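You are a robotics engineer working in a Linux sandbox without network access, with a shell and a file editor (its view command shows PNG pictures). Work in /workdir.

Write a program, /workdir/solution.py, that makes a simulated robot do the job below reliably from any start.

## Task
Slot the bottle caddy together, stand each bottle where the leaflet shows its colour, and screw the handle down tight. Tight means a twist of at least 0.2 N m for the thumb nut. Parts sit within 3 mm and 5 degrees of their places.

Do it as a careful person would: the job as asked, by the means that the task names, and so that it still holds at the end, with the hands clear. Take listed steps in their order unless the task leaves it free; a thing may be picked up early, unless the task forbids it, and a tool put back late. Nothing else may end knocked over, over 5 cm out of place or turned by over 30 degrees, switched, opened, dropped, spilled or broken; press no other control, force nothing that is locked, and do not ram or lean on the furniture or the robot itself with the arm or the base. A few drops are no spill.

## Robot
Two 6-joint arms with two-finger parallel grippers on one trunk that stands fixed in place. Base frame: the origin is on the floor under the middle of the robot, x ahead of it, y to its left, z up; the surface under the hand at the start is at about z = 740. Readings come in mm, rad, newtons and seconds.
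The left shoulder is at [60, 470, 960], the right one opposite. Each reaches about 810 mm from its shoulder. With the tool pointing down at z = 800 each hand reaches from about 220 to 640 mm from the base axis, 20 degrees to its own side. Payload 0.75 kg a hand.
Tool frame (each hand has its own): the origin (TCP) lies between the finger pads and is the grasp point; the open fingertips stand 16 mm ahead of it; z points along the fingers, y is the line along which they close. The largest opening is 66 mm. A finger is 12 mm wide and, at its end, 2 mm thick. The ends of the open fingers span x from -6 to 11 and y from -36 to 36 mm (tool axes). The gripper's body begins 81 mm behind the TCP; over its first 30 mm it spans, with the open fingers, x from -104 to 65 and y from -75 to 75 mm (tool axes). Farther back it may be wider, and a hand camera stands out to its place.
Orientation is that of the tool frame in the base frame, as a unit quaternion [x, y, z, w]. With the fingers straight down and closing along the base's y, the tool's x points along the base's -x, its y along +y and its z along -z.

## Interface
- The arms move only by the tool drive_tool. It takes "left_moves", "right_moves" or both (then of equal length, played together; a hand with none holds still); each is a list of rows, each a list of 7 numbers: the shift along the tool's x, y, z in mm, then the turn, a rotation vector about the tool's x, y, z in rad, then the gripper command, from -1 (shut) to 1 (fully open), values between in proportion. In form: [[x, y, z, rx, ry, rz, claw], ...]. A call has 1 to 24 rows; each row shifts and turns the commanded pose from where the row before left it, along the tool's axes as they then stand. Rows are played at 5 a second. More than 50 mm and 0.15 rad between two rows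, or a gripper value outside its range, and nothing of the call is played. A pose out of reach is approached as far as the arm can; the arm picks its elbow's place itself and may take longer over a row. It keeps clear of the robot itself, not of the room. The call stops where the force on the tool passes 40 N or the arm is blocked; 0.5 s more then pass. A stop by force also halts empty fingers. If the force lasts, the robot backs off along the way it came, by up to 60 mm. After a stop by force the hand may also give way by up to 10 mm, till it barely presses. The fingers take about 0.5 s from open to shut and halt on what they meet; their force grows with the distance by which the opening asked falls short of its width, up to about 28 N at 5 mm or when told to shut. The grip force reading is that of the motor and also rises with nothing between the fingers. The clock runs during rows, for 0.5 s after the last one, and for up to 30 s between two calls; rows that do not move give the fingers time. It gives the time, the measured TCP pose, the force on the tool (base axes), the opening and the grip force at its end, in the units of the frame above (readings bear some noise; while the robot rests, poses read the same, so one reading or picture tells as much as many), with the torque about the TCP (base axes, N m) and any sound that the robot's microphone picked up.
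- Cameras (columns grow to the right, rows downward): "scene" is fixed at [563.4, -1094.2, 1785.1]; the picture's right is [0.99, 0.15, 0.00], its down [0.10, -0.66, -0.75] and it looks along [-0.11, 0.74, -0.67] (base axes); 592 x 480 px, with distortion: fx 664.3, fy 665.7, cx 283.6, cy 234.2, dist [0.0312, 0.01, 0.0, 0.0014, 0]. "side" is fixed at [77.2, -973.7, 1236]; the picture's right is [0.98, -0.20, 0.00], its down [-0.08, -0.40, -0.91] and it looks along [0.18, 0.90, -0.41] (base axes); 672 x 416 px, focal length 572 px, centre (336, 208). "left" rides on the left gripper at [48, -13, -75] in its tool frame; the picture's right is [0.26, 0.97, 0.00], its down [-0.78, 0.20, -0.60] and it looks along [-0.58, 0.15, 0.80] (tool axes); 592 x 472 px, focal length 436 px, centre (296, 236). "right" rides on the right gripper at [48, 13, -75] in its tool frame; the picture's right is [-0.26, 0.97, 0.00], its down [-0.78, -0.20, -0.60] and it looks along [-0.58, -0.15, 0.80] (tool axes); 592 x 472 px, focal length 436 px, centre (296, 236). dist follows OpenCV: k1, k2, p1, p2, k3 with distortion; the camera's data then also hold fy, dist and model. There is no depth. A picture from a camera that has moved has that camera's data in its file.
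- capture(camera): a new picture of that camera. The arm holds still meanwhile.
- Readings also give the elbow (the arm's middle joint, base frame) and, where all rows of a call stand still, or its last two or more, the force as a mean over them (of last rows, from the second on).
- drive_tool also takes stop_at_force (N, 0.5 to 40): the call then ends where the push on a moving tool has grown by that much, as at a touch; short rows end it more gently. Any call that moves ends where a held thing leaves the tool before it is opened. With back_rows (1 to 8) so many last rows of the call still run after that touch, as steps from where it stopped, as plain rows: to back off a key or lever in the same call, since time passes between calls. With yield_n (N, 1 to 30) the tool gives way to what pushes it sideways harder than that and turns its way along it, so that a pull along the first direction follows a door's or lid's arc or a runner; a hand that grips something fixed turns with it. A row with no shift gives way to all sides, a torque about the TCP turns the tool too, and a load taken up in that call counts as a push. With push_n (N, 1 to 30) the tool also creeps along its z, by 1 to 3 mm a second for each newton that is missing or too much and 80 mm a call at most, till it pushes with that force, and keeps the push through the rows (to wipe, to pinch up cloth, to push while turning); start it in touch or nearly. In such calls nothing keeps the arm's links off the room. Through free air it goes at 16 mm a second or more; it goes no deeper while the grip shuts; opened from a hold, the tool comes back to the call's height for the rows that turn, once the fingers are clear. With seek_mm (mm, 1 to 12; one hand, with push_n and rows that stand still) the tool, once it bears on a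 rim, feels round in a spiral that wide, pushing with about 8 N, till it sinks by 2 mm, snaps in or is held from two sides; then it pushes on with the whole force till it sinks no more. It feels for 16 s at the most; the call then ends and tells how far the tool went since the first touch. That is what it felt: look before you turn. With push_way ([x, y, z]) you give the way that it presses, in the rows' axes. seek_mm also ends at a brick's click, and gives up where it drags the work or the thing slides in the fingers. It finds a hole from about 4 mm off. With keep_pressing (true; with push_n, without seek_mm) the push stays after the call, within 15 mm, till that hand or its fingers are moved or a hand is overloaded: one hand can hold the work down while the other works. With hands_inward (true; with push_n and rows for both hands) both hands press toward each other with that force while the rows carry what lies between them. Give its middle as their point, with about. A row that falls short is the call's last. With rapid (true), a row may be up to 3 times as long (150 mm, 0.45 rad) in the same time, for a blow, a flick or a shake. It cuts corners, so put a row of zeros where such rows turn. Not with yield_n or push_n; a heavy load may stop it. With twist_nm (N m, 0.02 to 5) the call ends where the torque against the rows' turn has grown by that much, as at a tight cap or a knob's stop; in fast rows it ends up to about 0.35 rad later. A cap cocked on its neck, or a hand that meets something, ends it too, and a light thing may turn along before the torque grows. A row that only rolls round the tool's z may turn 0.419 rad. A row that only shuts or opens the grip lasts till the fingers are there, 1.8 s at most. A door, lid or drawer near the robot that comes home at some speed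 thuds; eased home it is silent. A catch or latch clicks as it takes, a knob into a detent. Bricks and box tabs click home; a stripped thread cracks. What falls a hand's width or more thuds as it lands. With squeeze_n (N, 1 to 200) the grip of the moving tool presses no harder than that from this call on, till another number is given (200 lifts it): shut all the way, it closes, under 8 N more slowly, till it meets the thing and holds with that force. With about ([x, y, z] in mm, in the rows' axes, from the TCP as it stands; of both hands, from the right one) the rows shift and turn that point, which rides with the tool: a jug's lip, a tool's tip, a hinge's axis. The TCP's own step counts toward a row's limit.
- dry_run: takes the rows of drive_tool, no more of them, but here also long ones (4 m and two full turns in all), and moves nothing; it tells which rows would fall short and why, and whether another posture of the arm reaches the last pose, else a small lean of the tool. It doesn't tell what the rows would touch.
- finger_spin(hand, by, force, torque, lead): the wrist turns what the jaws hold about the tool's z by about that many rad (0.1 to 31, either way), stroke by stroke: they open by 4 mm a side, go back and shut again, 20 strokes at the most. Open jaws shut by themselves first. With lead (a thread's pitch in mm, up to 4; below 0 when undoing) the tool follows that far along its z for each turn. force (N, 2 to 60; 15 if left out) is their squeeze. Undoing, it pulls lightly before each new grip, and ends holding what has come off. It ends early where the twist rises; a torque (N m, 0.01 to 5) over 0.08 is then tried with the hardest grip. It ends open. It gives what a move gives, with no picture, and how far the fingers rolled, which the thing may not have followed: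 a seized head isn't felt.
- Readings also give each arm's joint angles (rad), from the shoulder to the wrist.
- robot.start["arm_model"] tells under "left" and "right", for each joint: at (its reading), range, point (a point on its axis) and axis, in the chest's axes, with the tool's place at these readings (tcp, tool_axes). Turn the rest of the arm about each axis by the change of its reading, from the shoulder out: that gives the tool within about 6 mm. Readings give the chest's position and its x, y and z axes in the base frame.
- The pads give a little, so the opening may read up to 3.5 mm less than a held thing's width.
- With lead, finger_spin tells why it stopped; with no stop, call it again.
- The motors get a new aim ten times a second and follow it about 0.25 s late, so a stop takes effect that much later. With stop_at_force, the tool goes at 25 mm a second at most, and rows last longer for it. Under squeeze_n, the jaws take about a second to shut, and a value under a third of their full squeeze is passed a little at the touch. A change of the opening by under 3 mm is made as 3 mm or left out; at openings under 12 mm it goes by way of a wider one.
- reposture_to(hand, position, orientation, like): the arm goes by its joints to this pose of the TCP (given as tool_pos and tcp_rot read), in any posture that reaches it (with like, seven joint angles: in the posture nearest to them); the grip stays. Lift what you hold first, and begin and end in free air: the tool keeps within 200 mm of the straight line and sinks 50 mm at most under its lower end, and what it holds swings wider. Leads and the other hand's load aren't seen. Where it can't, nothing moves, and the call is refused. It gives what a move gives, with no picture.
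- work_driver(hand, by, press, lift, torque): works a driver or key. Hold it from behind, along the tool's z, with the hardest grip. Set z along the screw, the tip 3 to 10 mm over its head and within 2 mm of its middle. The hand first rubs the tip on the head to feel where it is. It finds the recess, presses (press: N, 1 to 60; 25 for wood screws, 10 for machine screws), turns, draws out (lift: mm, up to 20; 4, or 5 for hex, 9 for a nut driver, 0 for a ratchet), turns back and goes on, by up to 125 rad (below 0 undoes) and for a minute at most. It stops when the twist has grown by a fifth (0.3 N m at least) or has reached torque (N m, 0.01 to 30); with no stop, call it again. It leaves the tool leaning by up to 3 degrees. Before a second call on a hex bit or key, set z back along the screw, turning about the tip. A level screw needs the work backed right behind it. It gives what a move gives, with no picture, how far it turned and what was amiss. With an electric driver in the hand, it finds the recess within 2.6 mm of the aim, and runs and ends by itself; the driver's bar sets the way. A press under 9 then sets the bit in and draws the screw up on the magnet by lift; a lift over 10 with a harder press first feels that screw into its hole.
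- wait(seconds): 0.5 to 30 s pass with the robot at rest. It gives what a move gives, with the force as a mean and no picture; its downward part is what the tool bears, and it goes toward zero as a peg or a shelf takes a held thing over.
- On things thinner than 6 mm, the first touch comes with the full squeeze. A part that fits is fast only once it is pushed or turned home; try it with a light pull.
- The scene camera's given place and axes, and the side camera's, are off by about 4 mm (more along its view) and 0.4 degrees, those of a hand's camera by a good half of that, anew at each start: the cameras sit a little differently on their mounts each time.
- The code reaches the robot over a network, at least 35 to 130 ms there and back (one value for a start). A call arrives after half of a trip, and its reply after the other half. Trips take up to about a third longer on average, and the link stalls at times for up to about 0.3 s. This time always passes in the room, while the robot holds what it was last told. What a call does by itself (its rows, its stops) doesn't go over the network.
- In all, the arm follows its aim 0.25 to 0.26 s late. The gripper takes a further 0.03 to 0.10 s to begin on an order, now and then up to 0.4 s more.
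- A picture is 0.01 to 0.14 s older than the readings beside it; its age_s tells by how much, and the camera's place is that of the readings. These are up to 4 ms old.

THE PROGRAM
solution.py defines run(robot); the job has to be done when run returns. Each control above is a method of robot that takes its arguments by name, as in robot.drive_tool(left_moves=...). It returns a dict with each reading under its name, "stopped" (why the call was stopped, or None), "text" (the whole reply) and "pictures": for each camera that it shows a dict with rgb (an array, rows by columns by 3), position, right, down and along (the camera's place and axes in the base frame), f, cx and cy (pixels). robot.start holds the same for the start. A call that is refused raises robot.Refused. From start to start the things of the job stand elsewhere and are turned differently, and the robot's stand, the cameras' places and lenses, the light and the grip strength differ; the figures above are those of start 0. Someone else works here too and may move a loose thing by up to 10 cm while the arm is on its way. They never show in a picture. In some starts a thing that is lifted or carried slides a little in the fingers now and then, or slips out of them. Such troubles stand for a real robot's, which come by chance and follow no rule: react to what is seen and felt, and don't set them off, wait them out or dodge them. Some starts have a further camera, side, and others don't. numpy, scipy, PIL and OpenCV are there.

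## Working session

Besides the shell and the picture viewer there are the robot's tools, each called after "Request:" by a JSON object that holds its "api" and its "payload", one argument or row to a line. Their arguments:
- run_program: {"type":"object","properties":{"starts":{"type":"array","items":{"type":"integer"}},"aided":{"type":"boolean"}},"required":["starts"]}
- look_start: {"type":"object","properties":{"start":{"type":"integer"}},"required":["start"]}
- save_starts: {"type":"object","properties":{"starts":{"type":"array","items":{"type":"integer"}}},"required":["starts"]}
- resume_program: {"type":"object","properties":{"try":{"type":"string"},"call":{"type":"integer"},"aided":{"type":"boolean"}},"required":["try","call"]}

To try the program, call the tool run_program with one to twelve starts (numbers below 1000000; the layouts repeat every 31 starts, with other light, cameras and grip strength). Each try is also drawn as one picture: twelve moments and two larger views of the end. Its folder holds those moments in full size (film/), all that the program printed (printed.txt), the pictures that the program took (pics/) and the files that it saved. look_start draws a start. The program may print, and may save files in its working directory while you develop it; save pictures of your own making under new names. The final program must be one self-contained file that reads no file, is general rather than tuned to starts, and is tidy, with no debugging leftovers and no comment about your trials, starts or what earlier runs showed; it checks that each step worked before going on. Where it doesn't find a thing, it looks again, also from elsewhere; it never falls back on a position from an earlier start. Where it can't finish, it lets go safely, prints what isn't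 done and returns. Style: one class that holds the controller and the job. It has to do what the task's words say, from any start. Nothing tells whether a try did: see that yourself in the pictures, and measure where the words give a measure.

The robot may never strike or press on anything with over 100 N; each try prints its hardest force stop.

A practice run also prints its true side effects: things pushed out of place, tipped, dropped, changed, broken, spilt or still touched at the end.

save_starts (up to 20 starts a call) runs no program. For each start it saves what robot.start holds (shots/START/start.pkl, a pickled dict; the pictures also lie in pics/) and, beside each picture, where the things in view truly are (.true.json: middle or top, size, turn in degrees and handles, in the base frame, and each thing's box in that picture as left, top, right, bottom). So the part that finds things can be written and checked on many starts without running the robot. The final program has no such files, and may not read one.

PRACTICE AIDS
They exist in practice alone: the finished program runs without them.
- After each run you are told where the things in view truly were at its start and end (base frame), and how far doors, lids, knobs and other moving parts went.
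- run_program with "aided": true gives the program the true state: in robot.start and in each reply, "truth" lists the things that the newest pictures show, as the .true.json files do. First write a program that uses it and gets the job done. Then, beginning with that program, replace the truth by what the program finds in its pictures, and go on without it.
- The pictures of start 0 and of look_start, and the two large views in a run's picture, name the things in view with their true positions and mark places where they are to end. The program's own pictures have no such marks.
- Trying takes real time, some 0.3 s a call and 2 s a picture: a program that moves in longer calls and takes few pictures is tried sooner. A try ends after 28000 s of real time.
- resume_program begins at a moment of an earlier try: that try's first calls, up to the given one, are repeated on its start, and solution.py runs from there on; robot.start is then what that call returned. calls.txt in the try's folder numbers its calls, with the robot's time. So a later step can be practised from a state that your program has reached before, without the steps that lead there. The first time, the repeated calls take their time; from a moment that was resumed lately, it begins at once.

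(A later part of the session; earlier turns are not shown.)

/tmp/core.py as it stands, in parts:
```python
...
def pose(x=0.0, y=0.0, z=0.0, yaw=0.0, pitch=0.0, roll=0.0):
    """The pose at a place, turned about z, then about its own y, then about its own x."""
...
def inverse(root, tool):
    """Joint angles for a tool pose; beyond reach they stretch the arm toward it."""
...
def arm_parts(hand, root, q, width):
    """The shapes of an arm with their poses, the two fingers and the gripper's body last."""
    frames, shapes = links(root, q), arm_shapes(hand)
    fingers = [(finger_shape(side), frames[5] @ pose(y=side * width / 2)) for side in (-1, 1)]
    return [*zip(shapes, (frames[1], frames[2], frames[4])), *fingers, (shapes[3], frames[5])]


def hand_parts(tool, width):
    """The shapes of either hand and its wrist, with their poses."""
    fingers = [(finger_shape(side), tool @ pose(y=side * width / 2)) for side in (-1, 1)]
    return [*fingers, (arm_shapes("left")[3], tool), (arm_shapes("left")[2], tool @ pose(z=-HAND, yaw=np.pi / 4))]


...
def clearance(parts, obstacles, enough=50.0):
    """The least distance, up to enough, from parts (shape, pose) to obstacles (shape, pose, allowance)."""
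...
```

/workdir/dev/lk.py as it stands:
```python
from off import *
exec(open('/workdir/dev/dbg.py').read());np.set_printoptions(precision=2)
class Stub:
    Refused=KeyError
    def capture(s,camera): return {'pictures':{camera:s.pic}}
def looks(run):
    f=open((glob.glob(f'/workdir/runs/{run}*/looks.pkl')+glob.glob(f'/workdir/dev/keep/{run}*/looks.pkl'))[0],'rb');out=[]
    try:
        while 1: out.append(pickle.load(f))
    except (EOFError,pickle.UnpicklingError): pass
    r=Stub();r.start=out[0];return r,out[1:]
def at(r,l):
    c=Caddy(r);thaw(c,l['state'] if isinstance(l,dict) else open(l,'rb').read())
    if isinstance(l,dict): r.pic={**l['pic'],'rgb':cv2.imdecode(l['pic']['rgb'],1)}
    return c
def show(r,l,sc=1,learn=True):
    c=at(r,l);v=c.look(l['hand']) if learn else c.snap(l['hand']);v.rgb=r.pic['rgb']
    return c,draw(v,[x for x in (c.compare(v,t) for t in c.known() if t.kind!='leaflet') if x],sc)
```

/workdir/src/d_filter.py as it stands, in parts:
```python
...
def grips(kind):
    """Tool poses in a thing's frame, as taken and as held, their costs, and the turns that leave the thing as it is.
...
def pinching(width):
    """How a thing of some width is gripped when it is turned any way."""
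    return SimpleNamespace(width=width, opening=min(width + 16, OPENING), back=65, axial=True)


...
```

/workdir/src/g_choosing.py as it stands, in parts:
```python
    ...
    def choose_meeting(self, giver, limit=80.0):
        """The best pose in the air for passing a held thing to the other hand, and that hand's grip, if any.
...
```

```bash
cd /workdir; sed -n 1,215p src/d_filter.py
```

```text
# ---------------------------------------------------------------- grips and reach

def handling(width, opening, weight, pinch, depth, shifts, leans, lift, entry, stops, relay=np.inf, back=55,
             axial=False):
    """How a kind of thing is handled.

    The fingers come from back along their axis, and meet it at the height pinch, depth ahead of the TCP.
    It leaves its place by lift, and comes to its seat from entry above. Each stop on the way down has a
    height and the error that is allowed there: sideways, but in height at the last.
    To pass it from hand to hand by way of the table costs relay. The fingers leave it upward, unless axial.
    """
    return SimpleNamespace(**locals())


HANDLING = {
    "middle": handling(6, 18, 0.5, 45, 5, (0, -15, 15, -55, 55), (10, 20, 25, 30), 75, 190,
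                       {162: 2, 143: 3, 73: 2, 53: 4, 0: 2.5}),
    "side": handling(6, 18, 0.5, 45, 5, (0, -15, 15, -55, 55, -75, 75), (10, 20, 28, 34, 40), 75, 120,
                     {96: 3, 76: 2, 53: 4, 0: 2.5}),
    "cross": handling(6, 18, 0.5, 45, 5, (-42, -34, -26, 26, 34, 42), (15, 23, 30, 38), 75, 110,
                      {70: 2, 50: 2.5, 20: 4, 0: 2.5}),
    **{kind: handling(29, 48, 3.7, 141, 0, (0,), (15, 25, 33, 45), 35, 155, {72: 3.5, 35: 4, 7: 1.3, 0: 4.5}, 15)
       for kind in BOTTLES},
    "handle": handling(24, 60, 0.5, 7.5, 11, (0, -25, 25, -50, 50), (10, 20, 30, 40), 35, 45,
                       {29: 1.5, 14: 4, 0: 2.5}, 60),
    "nut": handling(26, 48, 0.4, 9.5, 10.5, (0,), (15, 30, 45, 52), 35, 30, {7: 0.8, 0: 1.3}, 6),
    "frame": handling(12, 44, 0, 125, 0, (0,), (10, 20, 30, 40), 0, 0, {}, back=105, axial=True),
}
STAGES = (("middle", "side"), ("cross",), (*BOTTLES, "handle", "nut"))
RETREAT, ELBOW_ROOM = 35, 60
# The thread's pitch, and the last joint's angle at either end of a stroke.
PITCH, STROKE = 1.0, 2.7
# Twists as read, the wrist's own friction included: of a nut that is down, of a tight one, and the one to aim at.
SNUG, TIGHT, FIRM = 0.14, 0.24, 0.32


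def squared(kind, grip):
    """A grip after the pads have turned a thing that they met askew."""
    if kind in ROUND or abs(grip[0, 1]) < 0.1:
        return grip
    skew = wrap(np.arctan2(-grip[0, 1], grip[1, 1]), np.pi)
    return pose(grip[0, 3], 0, grip[2, 3], -skew) @ pose_of(grip[:3, :3], 0)


def tip_height(tool):
    return carry(tool, finger_shape(1).corners)[:, 2].min()


def grounded(tool):
    """A tool pose with the fingertips down on the table if they are near it, for the deepest hold on a low thing."""
    gap = tip_height(tool) - TABLE
    return raised(tool, -gap - 0.5) if gap < 6 else tool


@cache
def grips(kind):
    """Tool poses in a thing's frame, as taken and as held, their costs, and the turns that leave the thing as it is.

    Rough grips reach farther but only serve to move a thing on the table.
    """
    how, tools, chosen = HANDLING[kind], [], []
    angles = list(product(how.shifts, np.r_[0, how.leans, np.negative(how.leans)], [0]))
    if kind == "handle":
        angles += product((0, -35, 35, -70, 70), (-50, -40, -28, 28, 40, 50), (-45, -34, -23, -12, 12, 23, 34, 45))
    for shift, lean, skew in angles:
        tool = (pose(shift, 0, how.pinch) @ pointing(skew * DEG, lean * DEG)
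                @ pose(-4.5 * abs(np.sin(lean * DEG)), 0, -how.depth))
        tool = raised(tool, max(0, 2.5 - tip_height(tool)))
        if carry(tool, arm_shapes("left")[3].corners)[:, 2].min() > 8:
            tools, chosen = [*tools, tool], [*chosen, (shift, lean, skew)]
    limits = {"nut": (0, 0, 0), "handle": (50, 40, 45)}.get(kind, (np.inf, 40, 0))
    return SimpleNamespace(
        tools=np.array(tools), held=np.array([squared(kind, tool) for tool in tools]),
        costs=np.square(np.divide(chosen, (40, 22, 16))).sum(1), rough=(np.abs(chosen) > limits).any(1),
        turns=np.array([pose(yaw=yaw * DEG) for yaw in range(0, 360, 15 if kind in ROUND else 180)]))


def pinching(width):
    """How a thing of some width is gripped when it is turned any way."""
    return SimpleNamespace(width=width, opening=min(width + 16, OPENING), back=65, axial=True)


def stray_grips(kind):
    """Grips from all four sides on a board or the handle, each with its cost and its way of handling."""
    shape, leans = shape_of(kind), (0, -20, 20, -40, 40, -60, 60)
    section = np.array(list(product((-7, 0, 7), [0], (4, shape.high[2] - 4))))
    shifts = [x for x in range(-108, 109, 12) if depths(shape.planes, section + [x, 0, 0]).max() < 0]
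    for depth, shift, lean, quarter, yaw in product((22, 12, 8, 5), shifts, leans, range(4), (0, np.pi)):
        width, height = np.roll((shape.high - shape.low)[1:], quarter)
        if depth < height + 8:
            tool = pose(shift) @ pointing(yaw, lean * DEG) @ pose(-3, 0, depth / 2 - 16)
            tool = pose(*shape.middle, roll=quarter * np.pi / 2) @ raised(tool, height / 2 - depth - tip_height(tool))
            yield 30 / depth + (shift / 35) ** 2 + (lean / 22) ** 2, tool, pinching(width)


def strain(root, wrists):
    """What the stretch of an arm costs with its wrist at some places."""
    stretch = norm(wrists - root[:3, 3], axis=-1)
    return ((stretch - 540).clip(0) / 30) ** 2 + 3 * (stretch - 594).clip(0)


def overload(arm, kind, places, setting):
    """What it costs to take a bottle from some poses beyond where the arm can raise it, or to set it down there."""
    excess = (outreach(arm.root, places) - arm.reach).clip(0) * (kind in BOTTLES)
    return (excess / 12) ** 2 if setting else excess / 30


def efforts(arm, kind, places, rise, setting):
    """The strain of holding a thing at each of some poses and higher by rise, with each grip and in each turn."""
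    tools, places = grips(kind).held if setting else grips(kind).tools, np.reshape(places, (-1, 4, 4))
    wrists = np.einsum("nij,gtj->ngti", places[:, :3], grips(kind).turns @ tools[:, None] @ [0, 0, -HAND, 1],
                       optimize=True)
    return (strain(arm.root, wrists) + strain(arm.root, wrists + rise * UP)
            + overload(arm, kind, places, setting)[:, None, None])


def rearing(at, slide):
    """The poses of a fallen bottle as it is drawn along by slide, its neck raised, and tipped up over its heel."""
    heel = pose(*at[:2, 3], TABLE - 1, np.arctan2(at[1, 2], at[0, 2]))
    stages = [(0, 90), (0, 80), *((slide, angle) for angle in range(75, -1, -15))]
    poses = np.array([heel @ pose(shift, pitch=angle * DEG) @ pose(-28) for shift, angle in stages])
    return poses @ pose(yaw=heading(inv(poses[0]) @ at))


def awkwardness(q):
    """What a posture costs for being near the joints' limits."""
    room = np.minimum(q - JOINT_LOW, JOINT_HIGH - q)
    if room.min() < 0.01:
        return np.inf
    return (((0.35 - np.delete(room, 2)).clip(0) / 0.15) ** 2).sum() + 0.05 * q[3:] @ q[3:]


def tightness(gap):
    return (max(25 - gap, 0) / 9) ** 2 + 7 * max(5 - gap, 0) if gap > 0.5 else np.inf


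def crampedness(kind, at, obstacles):
    """What each grip and turn costs for the room that the open hand has with a thing at a pose."""
    return np.array([[tightness(clearance(hand_parts(at @ turn @ grip, HANDLING[kind].opening), obstacles, 25))
                      for turn in grips(kind).turns] for grip in grips(kind).held])


def seat_for(kind, parent, local, entry, stops):
    """A place to put a thing, with the cost of each grip there."""
    return SimpleNamespace(kind=kind, parent=parent, local=local, entry=entry, stops=list(stops.items()),
                           costs=grips(kind).costs[:, None], thing=None)


def spot_for(kind, parent, local):
    """A place outside the caddy to put a thing."""
    stops = {24: 1.5, 6: 4, 0: 3} if kind in BOARDS else {12: 8, 0: 8}
    return seat_for(kind, parent, local, HANDLING[kind].lift, stops)


# ---------------------------------------------------------------- dragging the frame

# Places and headings on the table are complex numbers here. A chart has a value for each frame of this lattice.
SPACING, TURNING = 20, 10 * DEG
PLACES, WAYS = np.broadcast_arrays(
    (np.arange(270, 660, SPACING)[:, None] + 1j * np.arange(-240, 320, SPACING))[..., None],
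    np.exp(1j * np.arange(0, np.pi, TURNING)))
PULLS = np.outer((15, 30, 50, 75, 105, 140, 180), np.exp(1j * np.arange(0, 360, 15) * DEG)).ravel()


def level_poses(places, ways):
    places, ways = (np.ravel(each) for each in np.broadcast_arrays(places, ways))
    poses = np.tile(pose(z=TABLE), (len(places), 1, 1))
    poses[:, :2, 3], poses[:, :2, 0] = np.c_[places.real, places.imag], np.c_[ways.real, ways.imag]
    poses[:, :2, 1] = np.c_[-ways.imag, ways.real]
    return poses


def level(at):
    return complex(*at[:2, 3]), np.exp(1j * heading(at))


def ground_gaps(shape, places, other, at):
    """The signed distance, seen from above, from a shape at each of some places to another one at a pose."""
    points = carry(at, other.feelers[::4])
    local = (points[points[:, 2] < TABLE + 200, :2] - places[:, None, :2, 3]) @ places[:, :2, :2]
    if shape.round:
        return norm(local, axis=2).min(1) - shape.high[0]
    beyond = np.abs(local) - shape.high[:2]
    return (norm(beyond.clip(0), axis=2) + beyond.max(2).clip(None, 0)).min(1)


def wall(end):
    return pose(end * STUD_X, yaw=np.pi / 2)


def dragged(places, ways, pulls):
    """Where frames get to when the wall that they head for is pulled along; the far feet trail."""
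    askew = 2 * np.arctan(np.tan(np.angle(ways / pulls) / 2) * np.exp(-np.abs(pulls) / 240))
    turned = pulls / np.abs(pulls) * np.exp(1j * askew)
    return places + STUD_X * (ways - turned) + pulls, turned


def charted(chart, places, ways):
    """A chart's values between its frames; it repeats in heading."""
    places = (np.atleast_1d(places) - PLACES.flat[0]) / SPACING
    index = np.broadcast_arrays(places.real.clip(0, chart.shape[0] - 1), places.imag.clip(0, chart.shape[1] - 1),
                                np.angle(ways) / TURNING)
    return map_coordinates(chart, index, order=1, mode="grid-wrap")


def pull_costs(terrain, places, ways):
    """What each pull costs, from charts of the hazards and of each hand's effort to hold the wall."""
    stages = [(places, ways), *(dragged(places, ways, PULLS * part) for part in (1 / 3, 2 / 3, 1))]
    hazards = [charted(terrain.hazards, *stage) for stage in stages]
    effort = np.min([charted(chart, *stages[0]) + charted(chart, *stages[-1]) for chart in terrain.holds], 0) / 2
    return 4 + np.abs(PULLS) / 100 + effort + (np.max(hazards[1:], 0) - hazards[0]).clip(0)


def prospects(terrain, staying):
    """The chart of the least cost of dragging the frame on and then staying, from that of staying."""
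```

```bash
cd /workdir; ls runs/044_start208/ runs/044_start213/ | head -80; grep -v "drive_\|look#" runs/044_start208/log.txt | cut -c1-200 | head -70; echo; grep -v "drive_\|look#" runs/044_start213/log.txt | cut -c1-200 | head -60
```

```text
runs/044_start208/:
calls.txt
film
film.png
log.txt
looks.pkl
moves.pkl
pics
printed.txt
solution.py
state_0_recover.bin
state_122_retrieve.bin
state_141_hand_over.bin
state_157_hand_over.bin
state_163_hand_over.bin
state_163_recover.bin
state_170_hand_over.bin
state_170_recover.bin
state_177_hand_over.bin
state_177_recover.bin
state_184_hand_over.bin
state_184_recover.bin
state_61_make_workplace.bin
state_61_park.bin
state_69_deliver.bin
state_79_fill.bin
state_87_deliver.bin
state_90_recover.bin
state_end.bin

runs/044_start213/:
calls.txt
film
film.png
log.txt
looks.pkl
moves.pkl
pics
printed.txt
solution.py
state_0_recover.bin
state_100_fill.bin
state_100_park.bin
state_100_recover.bin
state_131_retrieve.bin
state_133_retrieve.bin
state_135_retrieve.bin
state_137_make_workplace.bin
state_137_retrieve.bin
state_139_retrieve.bin
state_141_retrieve.bin
state_143_fill.bin
state_143_park.bin
state_143_recover.bin
state_173_retrieve.bin
state_175_retrieve.bin
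state_177_retrieve.bin
state_179_make_workplace.bin
state_179_retrieve.bin
state_181_retrieve.bin
state_183_retrieve.bin
state_185_fill.bin
state_185_park.bin
state_185_recover.bin
state_216_retrieve.bin
state_218_retrieve.bin
state_220_retrieve.bin
state_222_make_workplace.bin
state_222_retrieve.bin
state_224_retrieve.bin
state_226_retrieve.bin
state_228_fill.bin
state_228_park.bin
state_228_recover.bin
state_32_drag.bin
state_32_make_workplace.bin
state_46_fill.bin
state_53_deliver.bin
state_56_recover.bin
state_88_retrieve.bin
[0] RECOVER
[0] SURVEY 
[1]     repost r 0  t1 [ 285.8  -39.3 1048. ] F [0.8 0.2 0.3] Mz 0.01 g 0.0 w 65.9  
[3]     repost l 0  t6 [ 430.2  353.6 1050.9] F [-0.2  0.3 -1.7] Mz 0.01 g 0.0 w 65.9  
[32] FIND frame 
[32] find -> False
[32] FIND stand 
[32] find -> True
[32] FIND ginger 
[32] find -> True
[32] FIND ginger 
[32] find -> True
[32] FIND bitter 
[32] find -> True
[32] FIND bitter 
[32] find -> True
[32] FIND cider 
[32] find -> True
[32] FIND cider 
[32] find -> True
[32] FIND handle 
[32] find -> True
[32] FIND nut 
[32] find -> True
[32] FIND nut 
[32] find -> True
[61] FIND frame[381.   77.6 740. ] 
[61] find -> True
[61] MAKE_WORKPLACE
[61] DRAW_OUT_STAND
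[61] PARK ginger[506.2 -50.2 740.6]  
[61] PICK ginger132 left lean33 cost14 at[506.2 -50.2]
[61] TAKE_HOLD left ginger[506.2 -50.2 740.6] 
[67] take_hold -> True
[69] pick -> True
[69] DELIVER left ginger[620. 400. 740.]
[74]   misfit ginger h12 [ 3.7 -1.4] tilt 0.7
[76]   misfit ginger h0 [2.8 1.1] tilt 0.5
[79] deliver -> True
[79] park -> True
[79] FILL middle[473.9 140.  751.4]
[79] PICK middle78 left lean10 cost5 at[344.7 426.7]
[79] TAKE_HOLD left middle[344.7 426.7 748. ] 
[85] take_hold -> True
[87] pick -> True
[87] DELIVER left middle[473.9 140.  751.4]
[88] DROP middle
[90] deliver RAISED the middle slipped out of the left hand
[90] fill RAISED the middle slipped out of the left hand
[90] RECOVER
[92] SURVEY 
[122] FIND middle[390.7 361.9 966.9] 
[122] find -> True
[122] RETRIEVE middle[394.1 354.6 763.4]
[124] TAKE_HOLD left middle[394.2 354.1 763.3]  
[139] take_hold -> True
[141] PUT_BACK left
[141] HAND_OVER left
[147] TAKE_HOLD right middle[321.8  18.8 978.9]  
[153] take_hold -> True
[157] hand_over -> right
[157] HAND_OVER right
[162] TAKE_HOLD left middle[431.3  -4.7 970.2]  
[163] take_hold RAISED the left arm finds no clear way
[163] hand_over RAISED the left arm finds no clear way
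[163] put_back RAISED the left arm finds no clear way
[163] retrieve RAISED the left arm finds no clear way
[163] RECOVER
[163] PUT_BACK right
[163] HAND_OVER right

[0] RECOVER
[0] SURVEY 
[1]     repost r 0  t1 [ 275.9  -84.2 1060. ] F [-0.4 -1.3 -0.9] Mz -0.02 g 0.0 w 65.9  
[3]     repost l 0  t5 [ 306.5  176.3 1116.3] F [-0.5  1.  -1. ] Mz -0.02 g 0.1 w 65.9  
[32] FIND frame 
[32] find -> True
[32] FIND stand 
[32] find -> True
[32] FIND ginger 
[32] find -> True
[32] FIND ginger 
[32] find -> True
[32] FIND bitter 
[32] find -> True
[32] FIND bitter 
[32] find -> True
[32] FIND cider 
[32] find -> True
[32] FIND cider 
[32] find -> True
[32] FIND handle 
[32] find -> True
[32] FIND nut 
[32] find -> True
[32] FIND nut 
[32] find -> True
[32] MAKE_WORKPLACE
[32] DRAW_OUT_STAND
[32] DRAG left  
[32] TAKE_HOLD left frame[539.  119.7 740.1] 
[38] take_hold -> True
[46] FILL middle[461.7 123.  751.4]
[46] PICK middle78 left lean10 cost6 at[453.7 381.9]
[46] TAKE_HOLD left middle[453.7 381.9 747.6] 
[51] take_hold -> True
[53] pick -> True
[53] DELIVER left middle[461.8 123.  751.5]
[54] DROP middle
[56] deliver RAISED the middle slipped out of the left hand
[56] fill RAISED the middle slipped out of the left hand
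[56] RECOVER
[58] SURVEY 
[88] FIND middle[458.9 368.4 838.8] 
[88] find -> True
[88] RETRIEVE middle[475.4 365.5 750.3]
[90] RETRIEVE middle[475.5 365.3 750.2]
[92] RETRIEVE middle[475.5 365.3 750.3]
[94] MAKE_WORKPLACE
[94] DRAW_OUT_STAND
[94] RETRIEVE middle[475.5 365.3 750.3]
[96] RETRIEVE middle[475.5 365.3 750.3]
[98] RETRIEVE middle[475.4 365.3 750.3]
[100] FILL middle[461.7 123.4 751.6]
[100] PARK middle[475.4 365.3 750.3]  
[100] park -> False
[100] fill RAISED no hand can take the middle to its place
[100] RECOVER
[100] SURVEY 
[131] RETRIEVE middle[475.2 365.6 750.3]
[133] RETRIEVE middle[475.4 365.4 750.1]
```

```bash
cd /workdir/dev; cat > /tmp/t.py <<'E'
from lk import *
r,L=looks('044_start208')
c=at(r,'/workdir/runs/044_start208/state_157_hand_over.bin')
g='right';t='left';th=c.arms[g].held
c.arms[g].how=pinching(c.arms[g].how.width)
A,grip=c.choose_meeting(g)
print(A,'\n',grip,'\n',inv(th.local))
qg=inverse(c.arms[g].root,A@inv(th.local));pg=arm_parts(g,c.arms[g].root,qg,6)
for b in (0,20,40,65):
    q=inverse(c.arms[t].root,A@grip@pose(z=-b));pt=arm_parts(t,c.arms[t].root,q,22)
    print(b,q,clearance(pt,[(s,a,0) for s,a in pg]),clearance(pt,[(th.shape,A,0)]),[[round(clearance([p],[(s,a,0)])) for s,a in pg] for p in pt])
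E
./py /tmp/t.py; sed -n '/^\[122\]/,/^\[163\]/p' ../runs/044_start208/log.txt | cut -c1-170
```

```text
[[ -0.42   0.82  -0.38 431.91]
 [ -0.91  -0.38   0.17  -5.39]
 [ -0.     0.42   0.91 971.89]
 [  0.     0.     0.     1.  ]] 
 [[  0.87  -0.     0.5  -59.45]
 [ -0.    -1.    -0.     0.  ]
 [  0.5    0.    -0.87  48.21]
 [  0.     0.     0.     1.  ]] 
 [[  0.87  -0.    -0.5  -14.53]
 [ -0.    -1.     0.    -0.06]
 [ -0.5   -0.    -0.87  49.32]
 [  0.     0.     0.     1.  ]]
0 [-0.69  0.36  1.36 -0.5   0.93 -1.51] 13.671867125154634 7.9999999999999325 [[50, 50, 50, 50, 50, 50], [50, 50, 50, 50, 50, 50], [50, 50, 50, 50, 50, 45], [50, 50, 50, 18, 18, 50], [50, 50, 50, 18, 18, 50], [50, 50, 50, 42, 42, 14]]
20 [-0.67  0.32  1.37 -0.5   0.97 -1.51] 3.4538547886745334 7.999999999999908 [[50, 50, 50, 50, 50, 50], [50, 50, 50, 50, 50, 50], [50, 50, 50, 50, 50, 50], [50, 50, 50, 33, 33, 50], [50, 50, 50, 33, 33, 50], [50, 50, 50, 50, 50, 3]]
40 [-0.66  0.28  1.38 -0.5   1.01 -1.51] 2.180165185629278 7.99999999999978 [[50, 50, 50, 50, 50, 50], [50, 50, 50, 50, 50, 50], [50, 50, 50, 50, 50, 50], [50, 50, 50, 44, 44, 41], [50, 50, 50, 44, 44, 41], [50, 50, 50, 50, 50, 2]]
65 [-0.63  0.24  1.38 -0.5   1.06 -1.51] 17.085410430894186 27.640371804359816 [[50, 50, 50, 50, 50, 50], [50, 50, 50, 50, 50, 50], [50, 50, 50, 50, 50, 50], [50, 50, 50, 50, 50, 35], [50, 50, 50, 50, 50, 35], [50, 50, 50, 50, 50, 17]]
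[122] FIND middle[390.7 361.9 966.9] 
[122] find -> True
[122] RETRIEVE middle[394.1 354.6 763.4]
[123]     drive_ l 14  t270 [324.5 441.3 872.8] F [0.5 0.4 2. ] Mz -0.03 g 0.1 w 65.8  
[124]   look#49 l fra80/91 han94/61 sta76/36 sid92/81 sid71/61 mid82/78 cro92/92 cro95/91 cid80/71 bit77/67 | moved []
[124] TAKE_HOLD left middle[394.2 354.1 763.3]  
[125]     drive_ r 7  t274 [ 237.6 -449.7 1100.2] F [ 0.3 -0.2 -2.1] Mz -0.02 g 0.0 w 65.9  
[126]     drive_ l 24  t280 [379.7 298.7 866.8] F [-2.1  0.8  0.6] Mz -0.06 g 0.0 w 65.8  
[127]     drive_ l 2  t281 [379.5 295.6 866.4] F [-2.3  0.1  0.7] Mz -0.04 g 0.1 w 65.8  
[128]     drive_ l 5  t282 [380.5 296.2 821. ] F [1.1 0.5 0.8] Mz -0.04 g 0.0 w 65.8  
[129]   look#50 l fra95/60 sta70/60 sid88/63 mid89/68 cro84/88 | moved []
[130]     drive_ l 9  t285 [384.3 276.9 789.9] F [-1.8  0.7  1.6] Mz -0.08 g 0.0 w 65.8  
[131]   look#51 l fra94/60 sta76/60 sid86/60 mid93/83 cro89/60 | moved []
[132]     drive_ l 7  t288 [383.6 276.1 789.1] F [-1.9  1.2  1.1] Mz -0.01 g 0.0 w 65.8  
[133]   look#52 l fra94/60 sid85/60 mid93/88 cro90/60 | moved []
[134]     drive_ l 7  t290 [383.8 275.8 789.2] F [-2.7  0.8  1.4] Mz -0.07 g 0.0 w 65.8  
[135]   look#53 l fra91/60 sid82/60 mid91/86 cro86/60 | moved []
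[136]     drive_ l 7  t293 [383.5 274.7 789. ] F [-2.4  0.8  1.8] Mz -0.05 g 0.1 w 65.8  
[137]   look#54 l fra90/60 sid61/60 mid91/78 cro90/60 | moved []
[138]     drive_ l 6  t295 [386.7 261.2 765.5] F [-2.7  1.3  1.3] Mz -0.05 g 0.0 w 65.8  
[139]     drive_ l 2  t296 [387.1 261.1 765.2] F [-2.6  0.6  1.3] Mz -0.1 g 33.8 w 61.0  
[139] take_hold -> True
[140]     drive_ l 11  t299 [387.1 258.9 842.5] F [-1.1  0.1 -2.5] Mz 0.03 g 32.8 w 61.0  
[141]   look#55 l mid88/89 fra89/88 sta73/60 sid90/60 | moved ['mid[ 0.2 -0.8  1.   0.2 -0.7 -1.2]']
[141] PUT_BACK left
[141] HAND_OVER left
[142]     drive_ l 19  t305 [306.3 264.4 854.2] F [ 2.5 -1.3 -1.9] Mz 0.0 g 33.2 w 61.0  
[143]     drive_ l 19  t309 [367.9 161.5 936.7] F [-1.9  2.2 -0.7] Mz 0.01 g 32.6 w 61.0  
[144]     drive_ l 18  t314 [401.4  42.7 972.9] F [-1.1  3.3 -0.8] Mz 0.05 g 33.0 w 61.0  
[145]     drive_ r 13  t317 [ 233.3 -109.2 1059. ] F [-0.1 -3.4 -1.3] Mz -0.01 g 0.0 w 65.9  
[146]   look#56 l mid80/86 fra87/63 bit70/90 gin81/91 cid77/62 bit83/86 | moved ['mid[-0.1  0.5  0.2  0.1 -0.5  0.7]']
[147]   look#57 r fra82/89 sta75/75 sid97/60 sid77/89 mid90/93 cro85/92 cro72/85 gin78/90 nut72/80 | moved ['mid[-0.5 -2.2  0.2 -0.7 -0.4  2.3]']
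[147] TAKE_HOLD right middle[321.8  18.8 978.9]  
[148]     drive_ r 2  t320 [ 233.6 -108.5 1059.6] F [-0.8 -2.1 -0.1] Mz -0.01 g 0.1 w 22.2  
[149]     drive_ r 9  t322 [ 281.  -107.4 1135.7] F [-1.6 -2.  -1.8] Mz -0.06 g 0.0 w 22.2  
[150]     drive_ r 7  t324 [ 368.1  -60.5 1055.6] F [-0.6  0.5  1.1] Mz 0.07 g 0.1 w 22.2  
[151]   look#58 r fra77/91 han79/90 mid82/85 | moved ['mid[ 0.9  2.  -0.3  0.2  0.2 -1.4]']
[152]     drive_ r 10  t327 [ 362.7  -16.  1008. ] F [-2.  -2.3 -0.1] Mz 0.1 g 0.0 w 22.2  
[153]     drive_ r 2  t328 [ 363.4  -15.3 1008.3] F [-1.4 -2.1 -0.4] Mz 0.17 g 32.6 w 5.0  
[153] take_hold -> True
[154]     drive_ l 2  t330 [401.9  41.4 974. ] F [-0.9  2.4  0.2] Mz -0.04 g 0.1 w 65.9  
[155]     drive_ l 10  t332 [ 360.1   56.1 1021.6] F [ 3.  -3.  -0.2] Mz -0.06 g 0.2 w 65.9  
[156]   look#59 r mid76/86 fra83/90 han73/63 sta61/82 cro79/91 | moved ['mid[ 0.4  0.2 -0.1 -0.   0.5  0.2]']
[157]   look#60 l fra87/70 mid82/83 cid83/60 bit75/90 gin82/92 cid76/84 bit85/87 | moved ['mid[-0.3 -0.  -0.2 -0.1 -0.1 -0. ]']
[157] hand_over -> right
[157] HAND_OVER right
[158]     drive_ l 20  t338 [ 250.1  440.3 1100.8] F [ 2.6 -1.   1.6] Mz -0.01 g 0.0 w 65.9  
[159]     drive_ r 20  t343 [ 423.7   -5.8 1007.4] F [-3.  -3.7 -2.4] Mz -0.01 g 32.8 w 5.0  
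[160]     drive_ l 19  t347 [ 468.2  118.8 1068.2] F [-5.2  2.7 -1.2] Mz 0.06 g 0.0 w 65.9  
[161]   look#61 r mid86/86 fra92/89 gin95/60 nut66/89 | moved ['mid[ 0.4 -0.6 -0.3 -0.1 -1.2 -0.1]']
[162]   look#62 l mid88/87 cid81/77 cid71/82 bit87/88 | moved ['mid[-0.7  0.5  0.2  0.   1.1  0.1]']
[162] TAKE_HOLD left middle[431.3  -4.7 970.2]  
[163]     drive_ l 2  t349 [ 467.8  118.2 1068.6] F [-6.   3.  -2.4] Mz 0.04 g 0.1 w 21.9  
```

View /workdir/runs/044_start213/film.png

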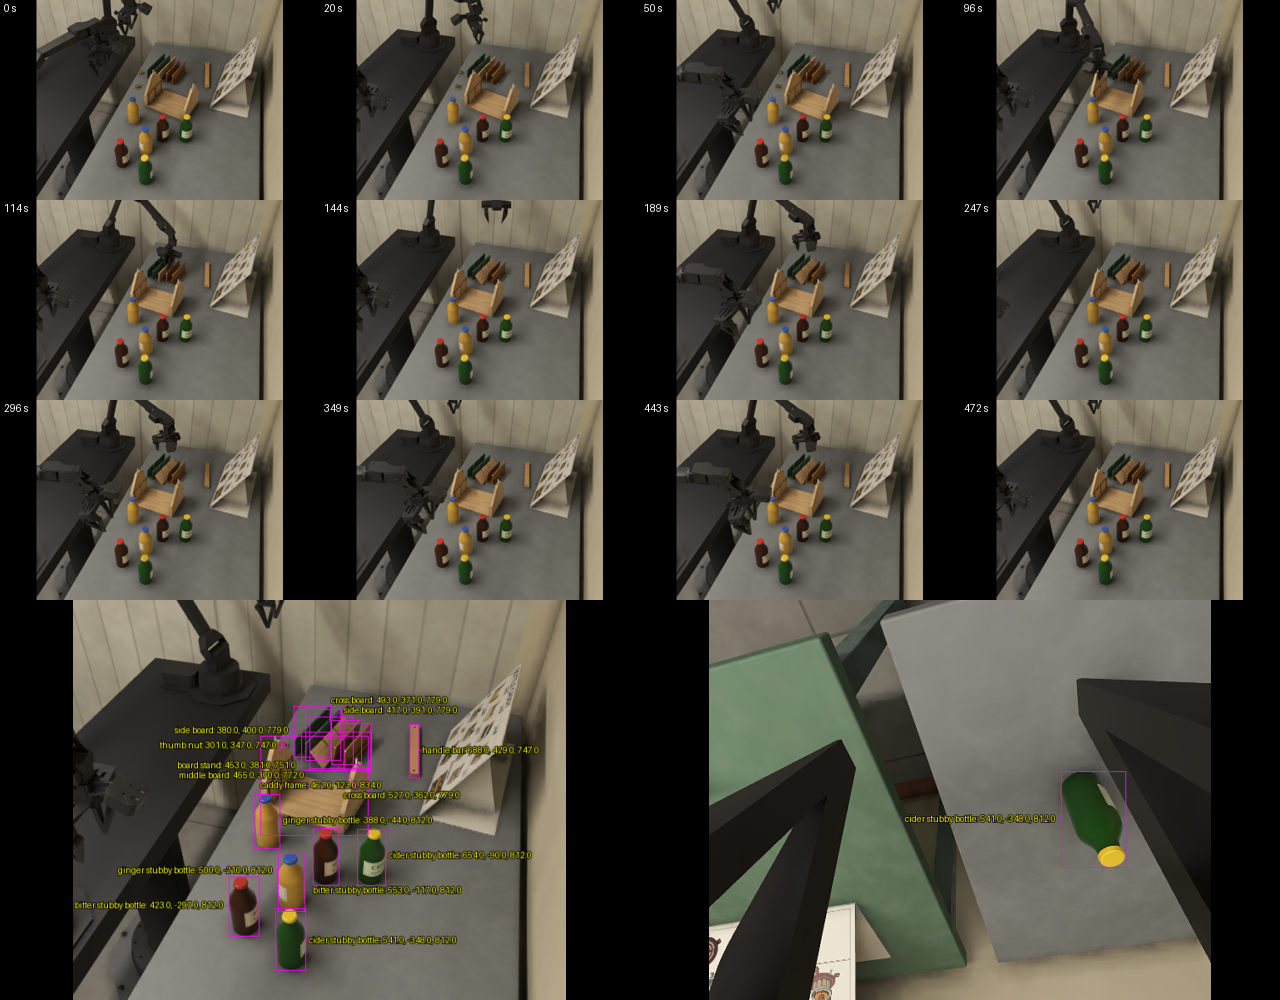

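```bash
cd /workdir; for d in runs/0[0-4]*; do n=$(basename $d); case $n in 042*|043*|044*) continue;; esac; if grep -q "slipped out" $d/printed.txt 2>/dev/null; then echo "$n: $(grep -o 'the [a-z]* slipped out' $d/printed.txt | uniq | awk '{print $2}' | tr '\n' ' ') $(grep -c DROP $d/printed.txt)"; fi; done; ls runs | wc -l; head -c 600 runs/041_start313/calls.txt; grep -n -i "left the\|leaves\|thud" runs/041_start313/calls.txt | head
```

```text
031_start93: bitter nut  0
031_start96: nut  0
033_start129: ginger nut  0
033_start134: nut  0
033_start142: handle nut  0
033_start147: ginger  0
034_start147: side  0
034_start170: ginger nut  0
034_start184: ginger bitter nut  0
035_start184: ginger handle  0
038_start204: ginger middle  0
038_start205: bitter  0
039_start215: ginger  0
040_start219: ginger nut  0
040_start222: cider nut  0
040_start225: cider  0
041_start302: ginger  0
041_start306: middle ginger  0
041_start313: middle  0
130
1 0.9 s reposture_to
2 2.5 s drive_tool
3 3.3 s reposture_to
4 5.5 s drive_tool
5 5.6 s capture
6 7.9 s drive_tool
7 7.9 s capture
8 10.2 s drive_tool
9 10.3 s capture
10 12.6 s drive_tool
11 12.6 s capture
12 17.8 s drive_tool
13 17.8 s capture
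14 21.5 s drive_tool
15 21.6 s capture
16 24.5 s drive_tool
17 24.5 s capture
18 27.1 s drive_tool
19 28.7 s drive_tool
20 28.7 s capture
21 31.0 s drive_tool
22 31.1 s capture
23 33.4 s drive_tool
24 33.4 s capture
25 35.7 s drive_tool
26 35.8 s capture
27 40.9 s drive_tool
28 41.0 s capture
29 44.7 s drive_tool
30 44.7 s capture
31 47.6 s drive_tool
```

```bash
cd /workdir; for n in 033_start142 034_start147 035_start184 038_start204 041_start306 041_start313; do echo "== $n $(tail -1 runs/$n/printed.txt | cut -c1-80)"; if [ -f runs/$n/log.txt ]; then grep -B7 -m1 -E "RAISED the (handle|side|middle|cross) slipped" runs/$n/log.txt | grep -v look# | cut -c1-120; fi; done; for n in 031_start93 031_start96 033_start129 033_start134 034_start170 040_start219 040_start222 040_start225 039_start215; do echo "== $n"; grep -B6 -m1 -E "RAISED the [a-z]* slipped" runs/$n/log.txt | grep -v look# | cut -c1-100 | tail -4; done
```

```text
== 033_start142 calls 1023 looks 421 cpu 190
[608]     drive_ l 17  t1016 [ 419.1   82.2 1031.9] F [-3.7  4.8 -2.2] Mz 0.02 g 0.0 w 59.8  
[609]     drive_ l 11  t1019 [605.9 173.4 808.2] F [-3.8  2.1  0.5] Mz -0.06 g 0.0 w 59.8  
[611]     drive_ l 9  t1022 [617.7 152.5 757.9] F [-6.3  1.7  1.4] Mz 0.05 g 0.1 w 59.8  
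[612]     drive_ l 2  t1023 [617.9 150.2 758.6] F [-7.5  2.7  2.2] Mz 0.03 g 32.5 w 23.0  
[613]     drive_ l 7  t1025 [613.8 154.1 785.9] F [-2.   1.9  0.4] Mz 0.01 g 25.9 w 0.0 STOP stopped in row 5 (left hand
[614]     repost l 0  t1026 [614.3 153.5 786.8] F [-4.7  2.1  0.4] Mz 0.01 g 26.2 w 0.0  
[614] pick RAISED the handle slipped out of the left hand
== 034_start147 calls 1571 looks 670 cpu 426
[356]     drive_ l 8  t657 [381.6 155.5 846.3] F [-3.1  2.5 -0.2] Mz 0.04 g 0.1 w 17.9  
[357]     drive_ l 2  t658 [380.7 157.3 844.8] F [-0.3  0.8 -0.1] Mz -0.02 g 0.1 w 17.9  
[359]     drive_ l 9  t661 [374.  182.5 796. ] F [-0.2 -0.5  0.8] Mz 0.06 g 0.1 w 17.9  
[360]     drive_ l 2  t662 [374.1 182.6 796. ] F [ 0.2 -0.3  2.2] Mz 0.02 g 33.3 w 5.1  
[361]     drive_ l 11  t664 [374.3 182.8 847.8] F [ 0.6  1.2 -1.1] Mz -0.02 g 25.7 w 0.0 STOP stopped in row 7 (left han
[362]     repost l 0  t665 [374.3 182.7 848.3] F [ 0.8  0.4 -0.2] Mz -0.01 g 25.6 w 0.0  
[362] pick RAISED the side slipped out of the left hand
== 035_start184 calls 879 looks 336 cpu 204
[599]     drive_ l 13  t983 [425.   97.5 953.1] F [-2.1  3.3  0.2] Mz -0.01 g 0.0 w 59.7  
[600]     drive_ l 9  t985 [540.1 250.6 810.2] F [ 0.6 -0.2  1.9] Mz -0.02 g 0.1 w 59.7  
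[602]     drive_ l 9  t988 [538.8 240.  756.3] F [-9.1  5.6  9.9] Mz -0.07 g 3.2 w 60.7  
[603]     drive_ l 2  t989 [539.5 236.8 756.2] F [-4.7  1.9  5.5] Mz 0.06 g 32.9 w 23.1  
[604]     drive_ l 7  t991 [538.5 237.2 789.3] F [ 0.6 -0.9  1. ] Mz -0.05 g 25.8 w 0.0 STOP stopped in row 7 (left hand
[605]     repost l 0  t992 [538.8 237.9 789.2] F [-0.6  0.8 -0.8] Mz 0.06 g 25.9 w 0.0  
[605] pick RAISED the handle slipped out of the left hand
== 038_start204 calls 1244 looks 467 cpu 269
[284]     drive_ l 2  t473 [ 245.5  443.1 1099.2] F [ 2.1 -0.4  2.1] Mz 0.04 g 0.0 w 17.6  
[285]     drive_ l 15  t477 [497.5 241.7 851.8] F [-3.1  1.   0.8] Mz -0.08 g 0.0 w 17.6  
[287]     drive_ l 9  t479 [496.9 224.  798.3] F [-3.6  2.2  1. ] Mz -0.05 g 0.1 w 17.6  
[288]     drive_ l 2  t481 [497.3 223.8 798.4] F [-3.2  2.1  1. ] Mz 0.01 g 25.4 w 5.0  
[289]     drive_ l 11  t483 [495.8 222.9 867.2] F [-0.2 -0.7 -2.3] Mz 0.07 g 19.6 w 0.0 STOP stopped in row 9 (left hand
[290]     repost l 0  t484 [495.6 223.3 867.1] F [ 0.7  0.4 -0.7] Mz 0.01 g 19.5 w 0.0  
[290] pick RAISED the middle slipped out of the left hand
== 041_start306 The caddy is assembled, filled and screwed tight.
== 041_start313 Not in place: middle, side, side, cross, cross, cider, cider, bitter, bitter, gi
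== 031_start93
[68]     repost r 0  t134 [ 227.  -112.4  924. ] F [1.5 3.2 0.7] Mz 0.0 w 0.0  
[69]     drive_ r 9  t136 [ 225.8 -113.7  920.6] F [1.4 0.9 1.1] Mz 0.0 w 0.0  
[70]     drive_ r 7  t138 [ 227.2 -112.4  901.8] F [-0.3 -2.2 13.8] Mz 0.05 w 0.0  
[70] deliver RAISED the bitter slipped out of the right hand
== 031_start96
[166]     repost l 0  t324 [331.2   5.  791.9] F [ 1.1 -1.4  0.6] Mz 0.03 w 0.0  
[167]     drive_ l 8  t326 [314.  -59.5 787.7] F [-2.6  4.1 -0.1] Mz -0.03 w 0.0  
[168]     drive_ l 6  t328 [315.7 -56.6 764.9] F [-1.6  3.3  0.9] Mz -0.02 w 0.0  
[168] deliver RAISED the nut slipped out of the left hand
== 033_start129
[516]     drive_ r 2  t866 [ 545.5 -525.1  886.5] F [0.  0.3 3.1] Mz -0.03 g 29.7 w 27.0  
[517]     drive_ r 7  t868 [ 548.  -525.3  929.7] F [ 0.2 -0.5 -2. ] Mz 0.04 g 23.5 w 0.0 STOP stopp
[518]     repost r 0  t868 [ 548.3 -525.   929.7] F [ 1.7 -0.8 -0.3] Mz 0.0 g 23.9 w 0.0  
[518] pick RAISED the ginger slipped out of the right hand
== 033_start134
[127]     drive_ r 2  t241 [ 488.2 -179.3  759.7] F [-2.1 -0.6  1.1] Mz 0.04 g 21.3 w 24.6  
[128]     drive_ r 7  t244 [ 488.2 -180.8  795.6] F [-0.1  0.1 -2.2] Mz -0.01 g 15.8 w 0.0 STOP stop
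[129]     repost r 0  t244 [ 488.1 -180.6  795.7] F [1.2 0.9 0.1] Mz 0.01 g 15.4 w 0.0  
[129] pick RAISED the nut slipped out of the right hand
== 034_start170
[1415]     drive_ r 2  t2075 [ 345.9 -122.9  896.1] F [0.1 0.5 9.2] Mz -0.01 g 26.7 w 27.4  
[1416]     drive_ r 19  t2077 [ 347.2 -122.4  953.9] F [ 0.2  0.1 -0.9] Mz -0.01 g 21.0 w 0.0 STOP s
[1417]     repost r 0  t2078 [ 347.1 -122.5  954.1] F [ 0.6  1.2 -2.1] Mz -0.01 g 20.7 w 0.0  
[1417] pick RAISED the ginger slipped out of the right hand
== 040_start219
[535] DELIVER right ginger[302.3 -87.3 751.5]
[536]     drive_ r 19  t866 [ 470.6 -196.4  991.9] F [ 1.5  0.6 -2.4] Mz 0.02 g 24.3 w 0.0 STOP stop
[537]     repost r 0  t867 [ 470.3 -195.3  992.1] F [3.6 2.4 1.6] Mz 0.0 g 24.4 w 0.0  
[537] deliver RAISED the ginger slipped out of the right hand
== 040_start222
[291]     drive_ r 2  t507 [ 633.1 -309.   884.6] F [-3.6 -1.1 -0.2] Mz -0.04 g 28.0 w 27.2  
[292]     drive_ r 7  t508 [ 633.2 -310.8  925.9] F [ 0.3  0.  -2.6] Mz 0.04 g 20.6 w 0.0 STOP stopp
[293]     repost r 0  t509 [ 633.2 -310.8  925.9] F [ 2.1  0.3 -0.8] Mz -0.05 g 20.3 w 0.0  
[293] pick RAISED the cider slipped out of the right hand
== 040_start225
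[47]     drive_ l 2  t96 [229.6  48.6 878.7] F [-1.4 -0.6  8.2] Mz -0.01 g 33.7 w 27.3  
[48]     drive_ l 7  t98 [229.7  47.8 917.3] F [-1.   0.1 -2. ] Mz -0.01 g 26.1 w 0.0 STOP stopped i
[49]     repost l 0  t99 [229.7  47.9 917.3] F [-0.2 -0.3 -1.5] Mz 0.04 g 25.9 w 0.0  
[49] pick RAISED the cider slipped out of the left hand
== 039_start215
[38]     drive_ r 2  t86 [ 276.2 -132.8  880.3] F [ 0.1 -0.4  1.5] Mz -0.03 g 31.0 w 27.0  
[39]     drive_ r 7  t88 [ 276.6 -130.9  918.3] F [ 0.7 -0.3 -1.7] Mz -0.01 g 21.6 w 0.0 STOP stoppe
[40]     repost r 0  t89 [ 277.  -131.1  918.3] F [-0.1  0.  -1.3] Mz -0.04 g 22.0 w 0.0  
[40] pick RAISED the ginger slipped out of the right hand
```

```bash
cd /workdir/dev; cat > /tmp/t.py <<'E'
from lk import *
import time
r,L=looks('044_start208')
c=at(r,'/workdir/runs/044_start208/state_141_hand_over.bin')
g='left';t='right';th=c.arms[g].held
held=inv(th.local);print(held)
ch=grips('middle')
giving=[(s,a,8) for s,a in hand_parts(held,66)]
for i in range(len(ch.costs)):
  for turn in ch.turns:
    grip=turn@ch.held[i]
    cl=[clearance(hand_parts(grip@pose(z=-b),22),giving,25) for b in (0,30,65)]
    print(f"{grip[0,3]:.0f}/{np.degrees(np.arcsin(-grip[0,2])):.0f}/{grip[1,1]:.0f}:{min(cl):.0f}",end='  ')
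t0=time.time();print(c.choose_meeting(g),time.time()-t0)
E
./py /tmp/t.py; sed -n '/def astray/,/^    def [b-z]/p' ../src/*.py
```

```text
[[ -0.76   0.01  -0.65 -85.67]
 [ -0.65   0.     0.76  -8.68]
 [  0.01   1.     0.    30.69]
 [  0.     0.     0.     1.  ]]
-0/-0/1:-1  0/0/-1:-3  -0/-10/1:-8  0/10/-1:3  -0/-20/1:-13  0/20/-1:2  -0/-25/1:-13  0/25/-1:1  -1/-30/1:-12  1/30/-1:-0  2/10/1:4  -2/-10/-1:-10  3/20/1:3  -3/-20/-1:-12  4/25/1:0  -4/-25/-1:-13  4/30/1:-2  -4/-30/-1:-16  -15/-0/1:-12  15/0/-1:-1  -15/-10/1:-12  15/10/-1:-2  -15/-20/1:-12  15/20/-1:-3  -15/-25/1:-14  15/25/-1:-5  -16/-30/1:-16  16/30/-1:-6  -13/10/1:-4  13/-10/-1:-1  -12/20/1:3  12/-20/-1:-9  -11/25/1:4  11/-25/-1:-13  -11/30/1:3  11/-30/-1:-15  15/-0/1:0  -15/0/-1:-12  15/-10/1:2  -15/10/-1:-7  15/-20/1:-5  -15/20/-1:0  15/-25/1:-8  -15/25/-1:3  14/-30/1:-11  -14/30/-1:4  17/10/1:-2  -17/-10/-1:-12  18/20/1:-4  -18/-20/-1:-16  19/25/1:-5  -19/-25/-1:-16  19/30/1:-8  -19/-30/-1:-17  -55/-0/1:-16  55/0/-1:-14  -55/-10/1:-15  55/10/-1:-14  -55/-20/1:-15  55/20/-1:-14  -55/-25/1:-16  55/25/-1:-14  -56/-30/1:-17  56/30/-1:-13  -53/10/1:-16  53/-10/-1:-13  -52/20/1:-17  52/-20/-1:-12  -51/25/1:-18  51/-25/-1:-12  -51/30/1:-17  51/-30/-1:-12  55/-0/1:-14  -55/0/-1:-16  55/-10/1:-14  -55/10/-1:-16  55/-20/1:-14  -55/20/-1:-15  55/-25/1:-14  -55/25/-1:-16  54/-30/1:-13  -54/30/-1:-16  57/10/1:-13  -57/-10/-1:-15  58/20/1:-12  -58/-20/-1:-16  59/25/1:-12  -59/-25/-1:-17  59/30/1:-12  -59/-30/-1:-17  (array([[ -0.81,   0.12,   0.57, 322.42],
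       [ -0.47,  -0.71,  -0.52,  16.21],
       [  0.34,  -0.69,   0.64, 980.27],
       [  0.  ,   0.  ,   0.  ,   1.  ]]), array([[  0.87,  -0.  ,  -0.5 , -14.45],
       [ -0.  ,  -1.  ,   0.  ,   0.  ],
       [ -0.5 ,   0.  ,  -0.87,  50.46],
       [  0.  ,   0.  ,   0.  ,   1.  ]])) 0.15115976333618164
    def astray(thing):
        """Whether a board or the handle has come to rest in another way than it is kept."""
        if thing.kind not in SLATS or thing.parent or thing.lost:
            return False
        return thing.kind in BOARDS or tilt(thing.local) > 0.15 or thing.local[2, 3] > TABLE + 3

    def play(self, thing):
```

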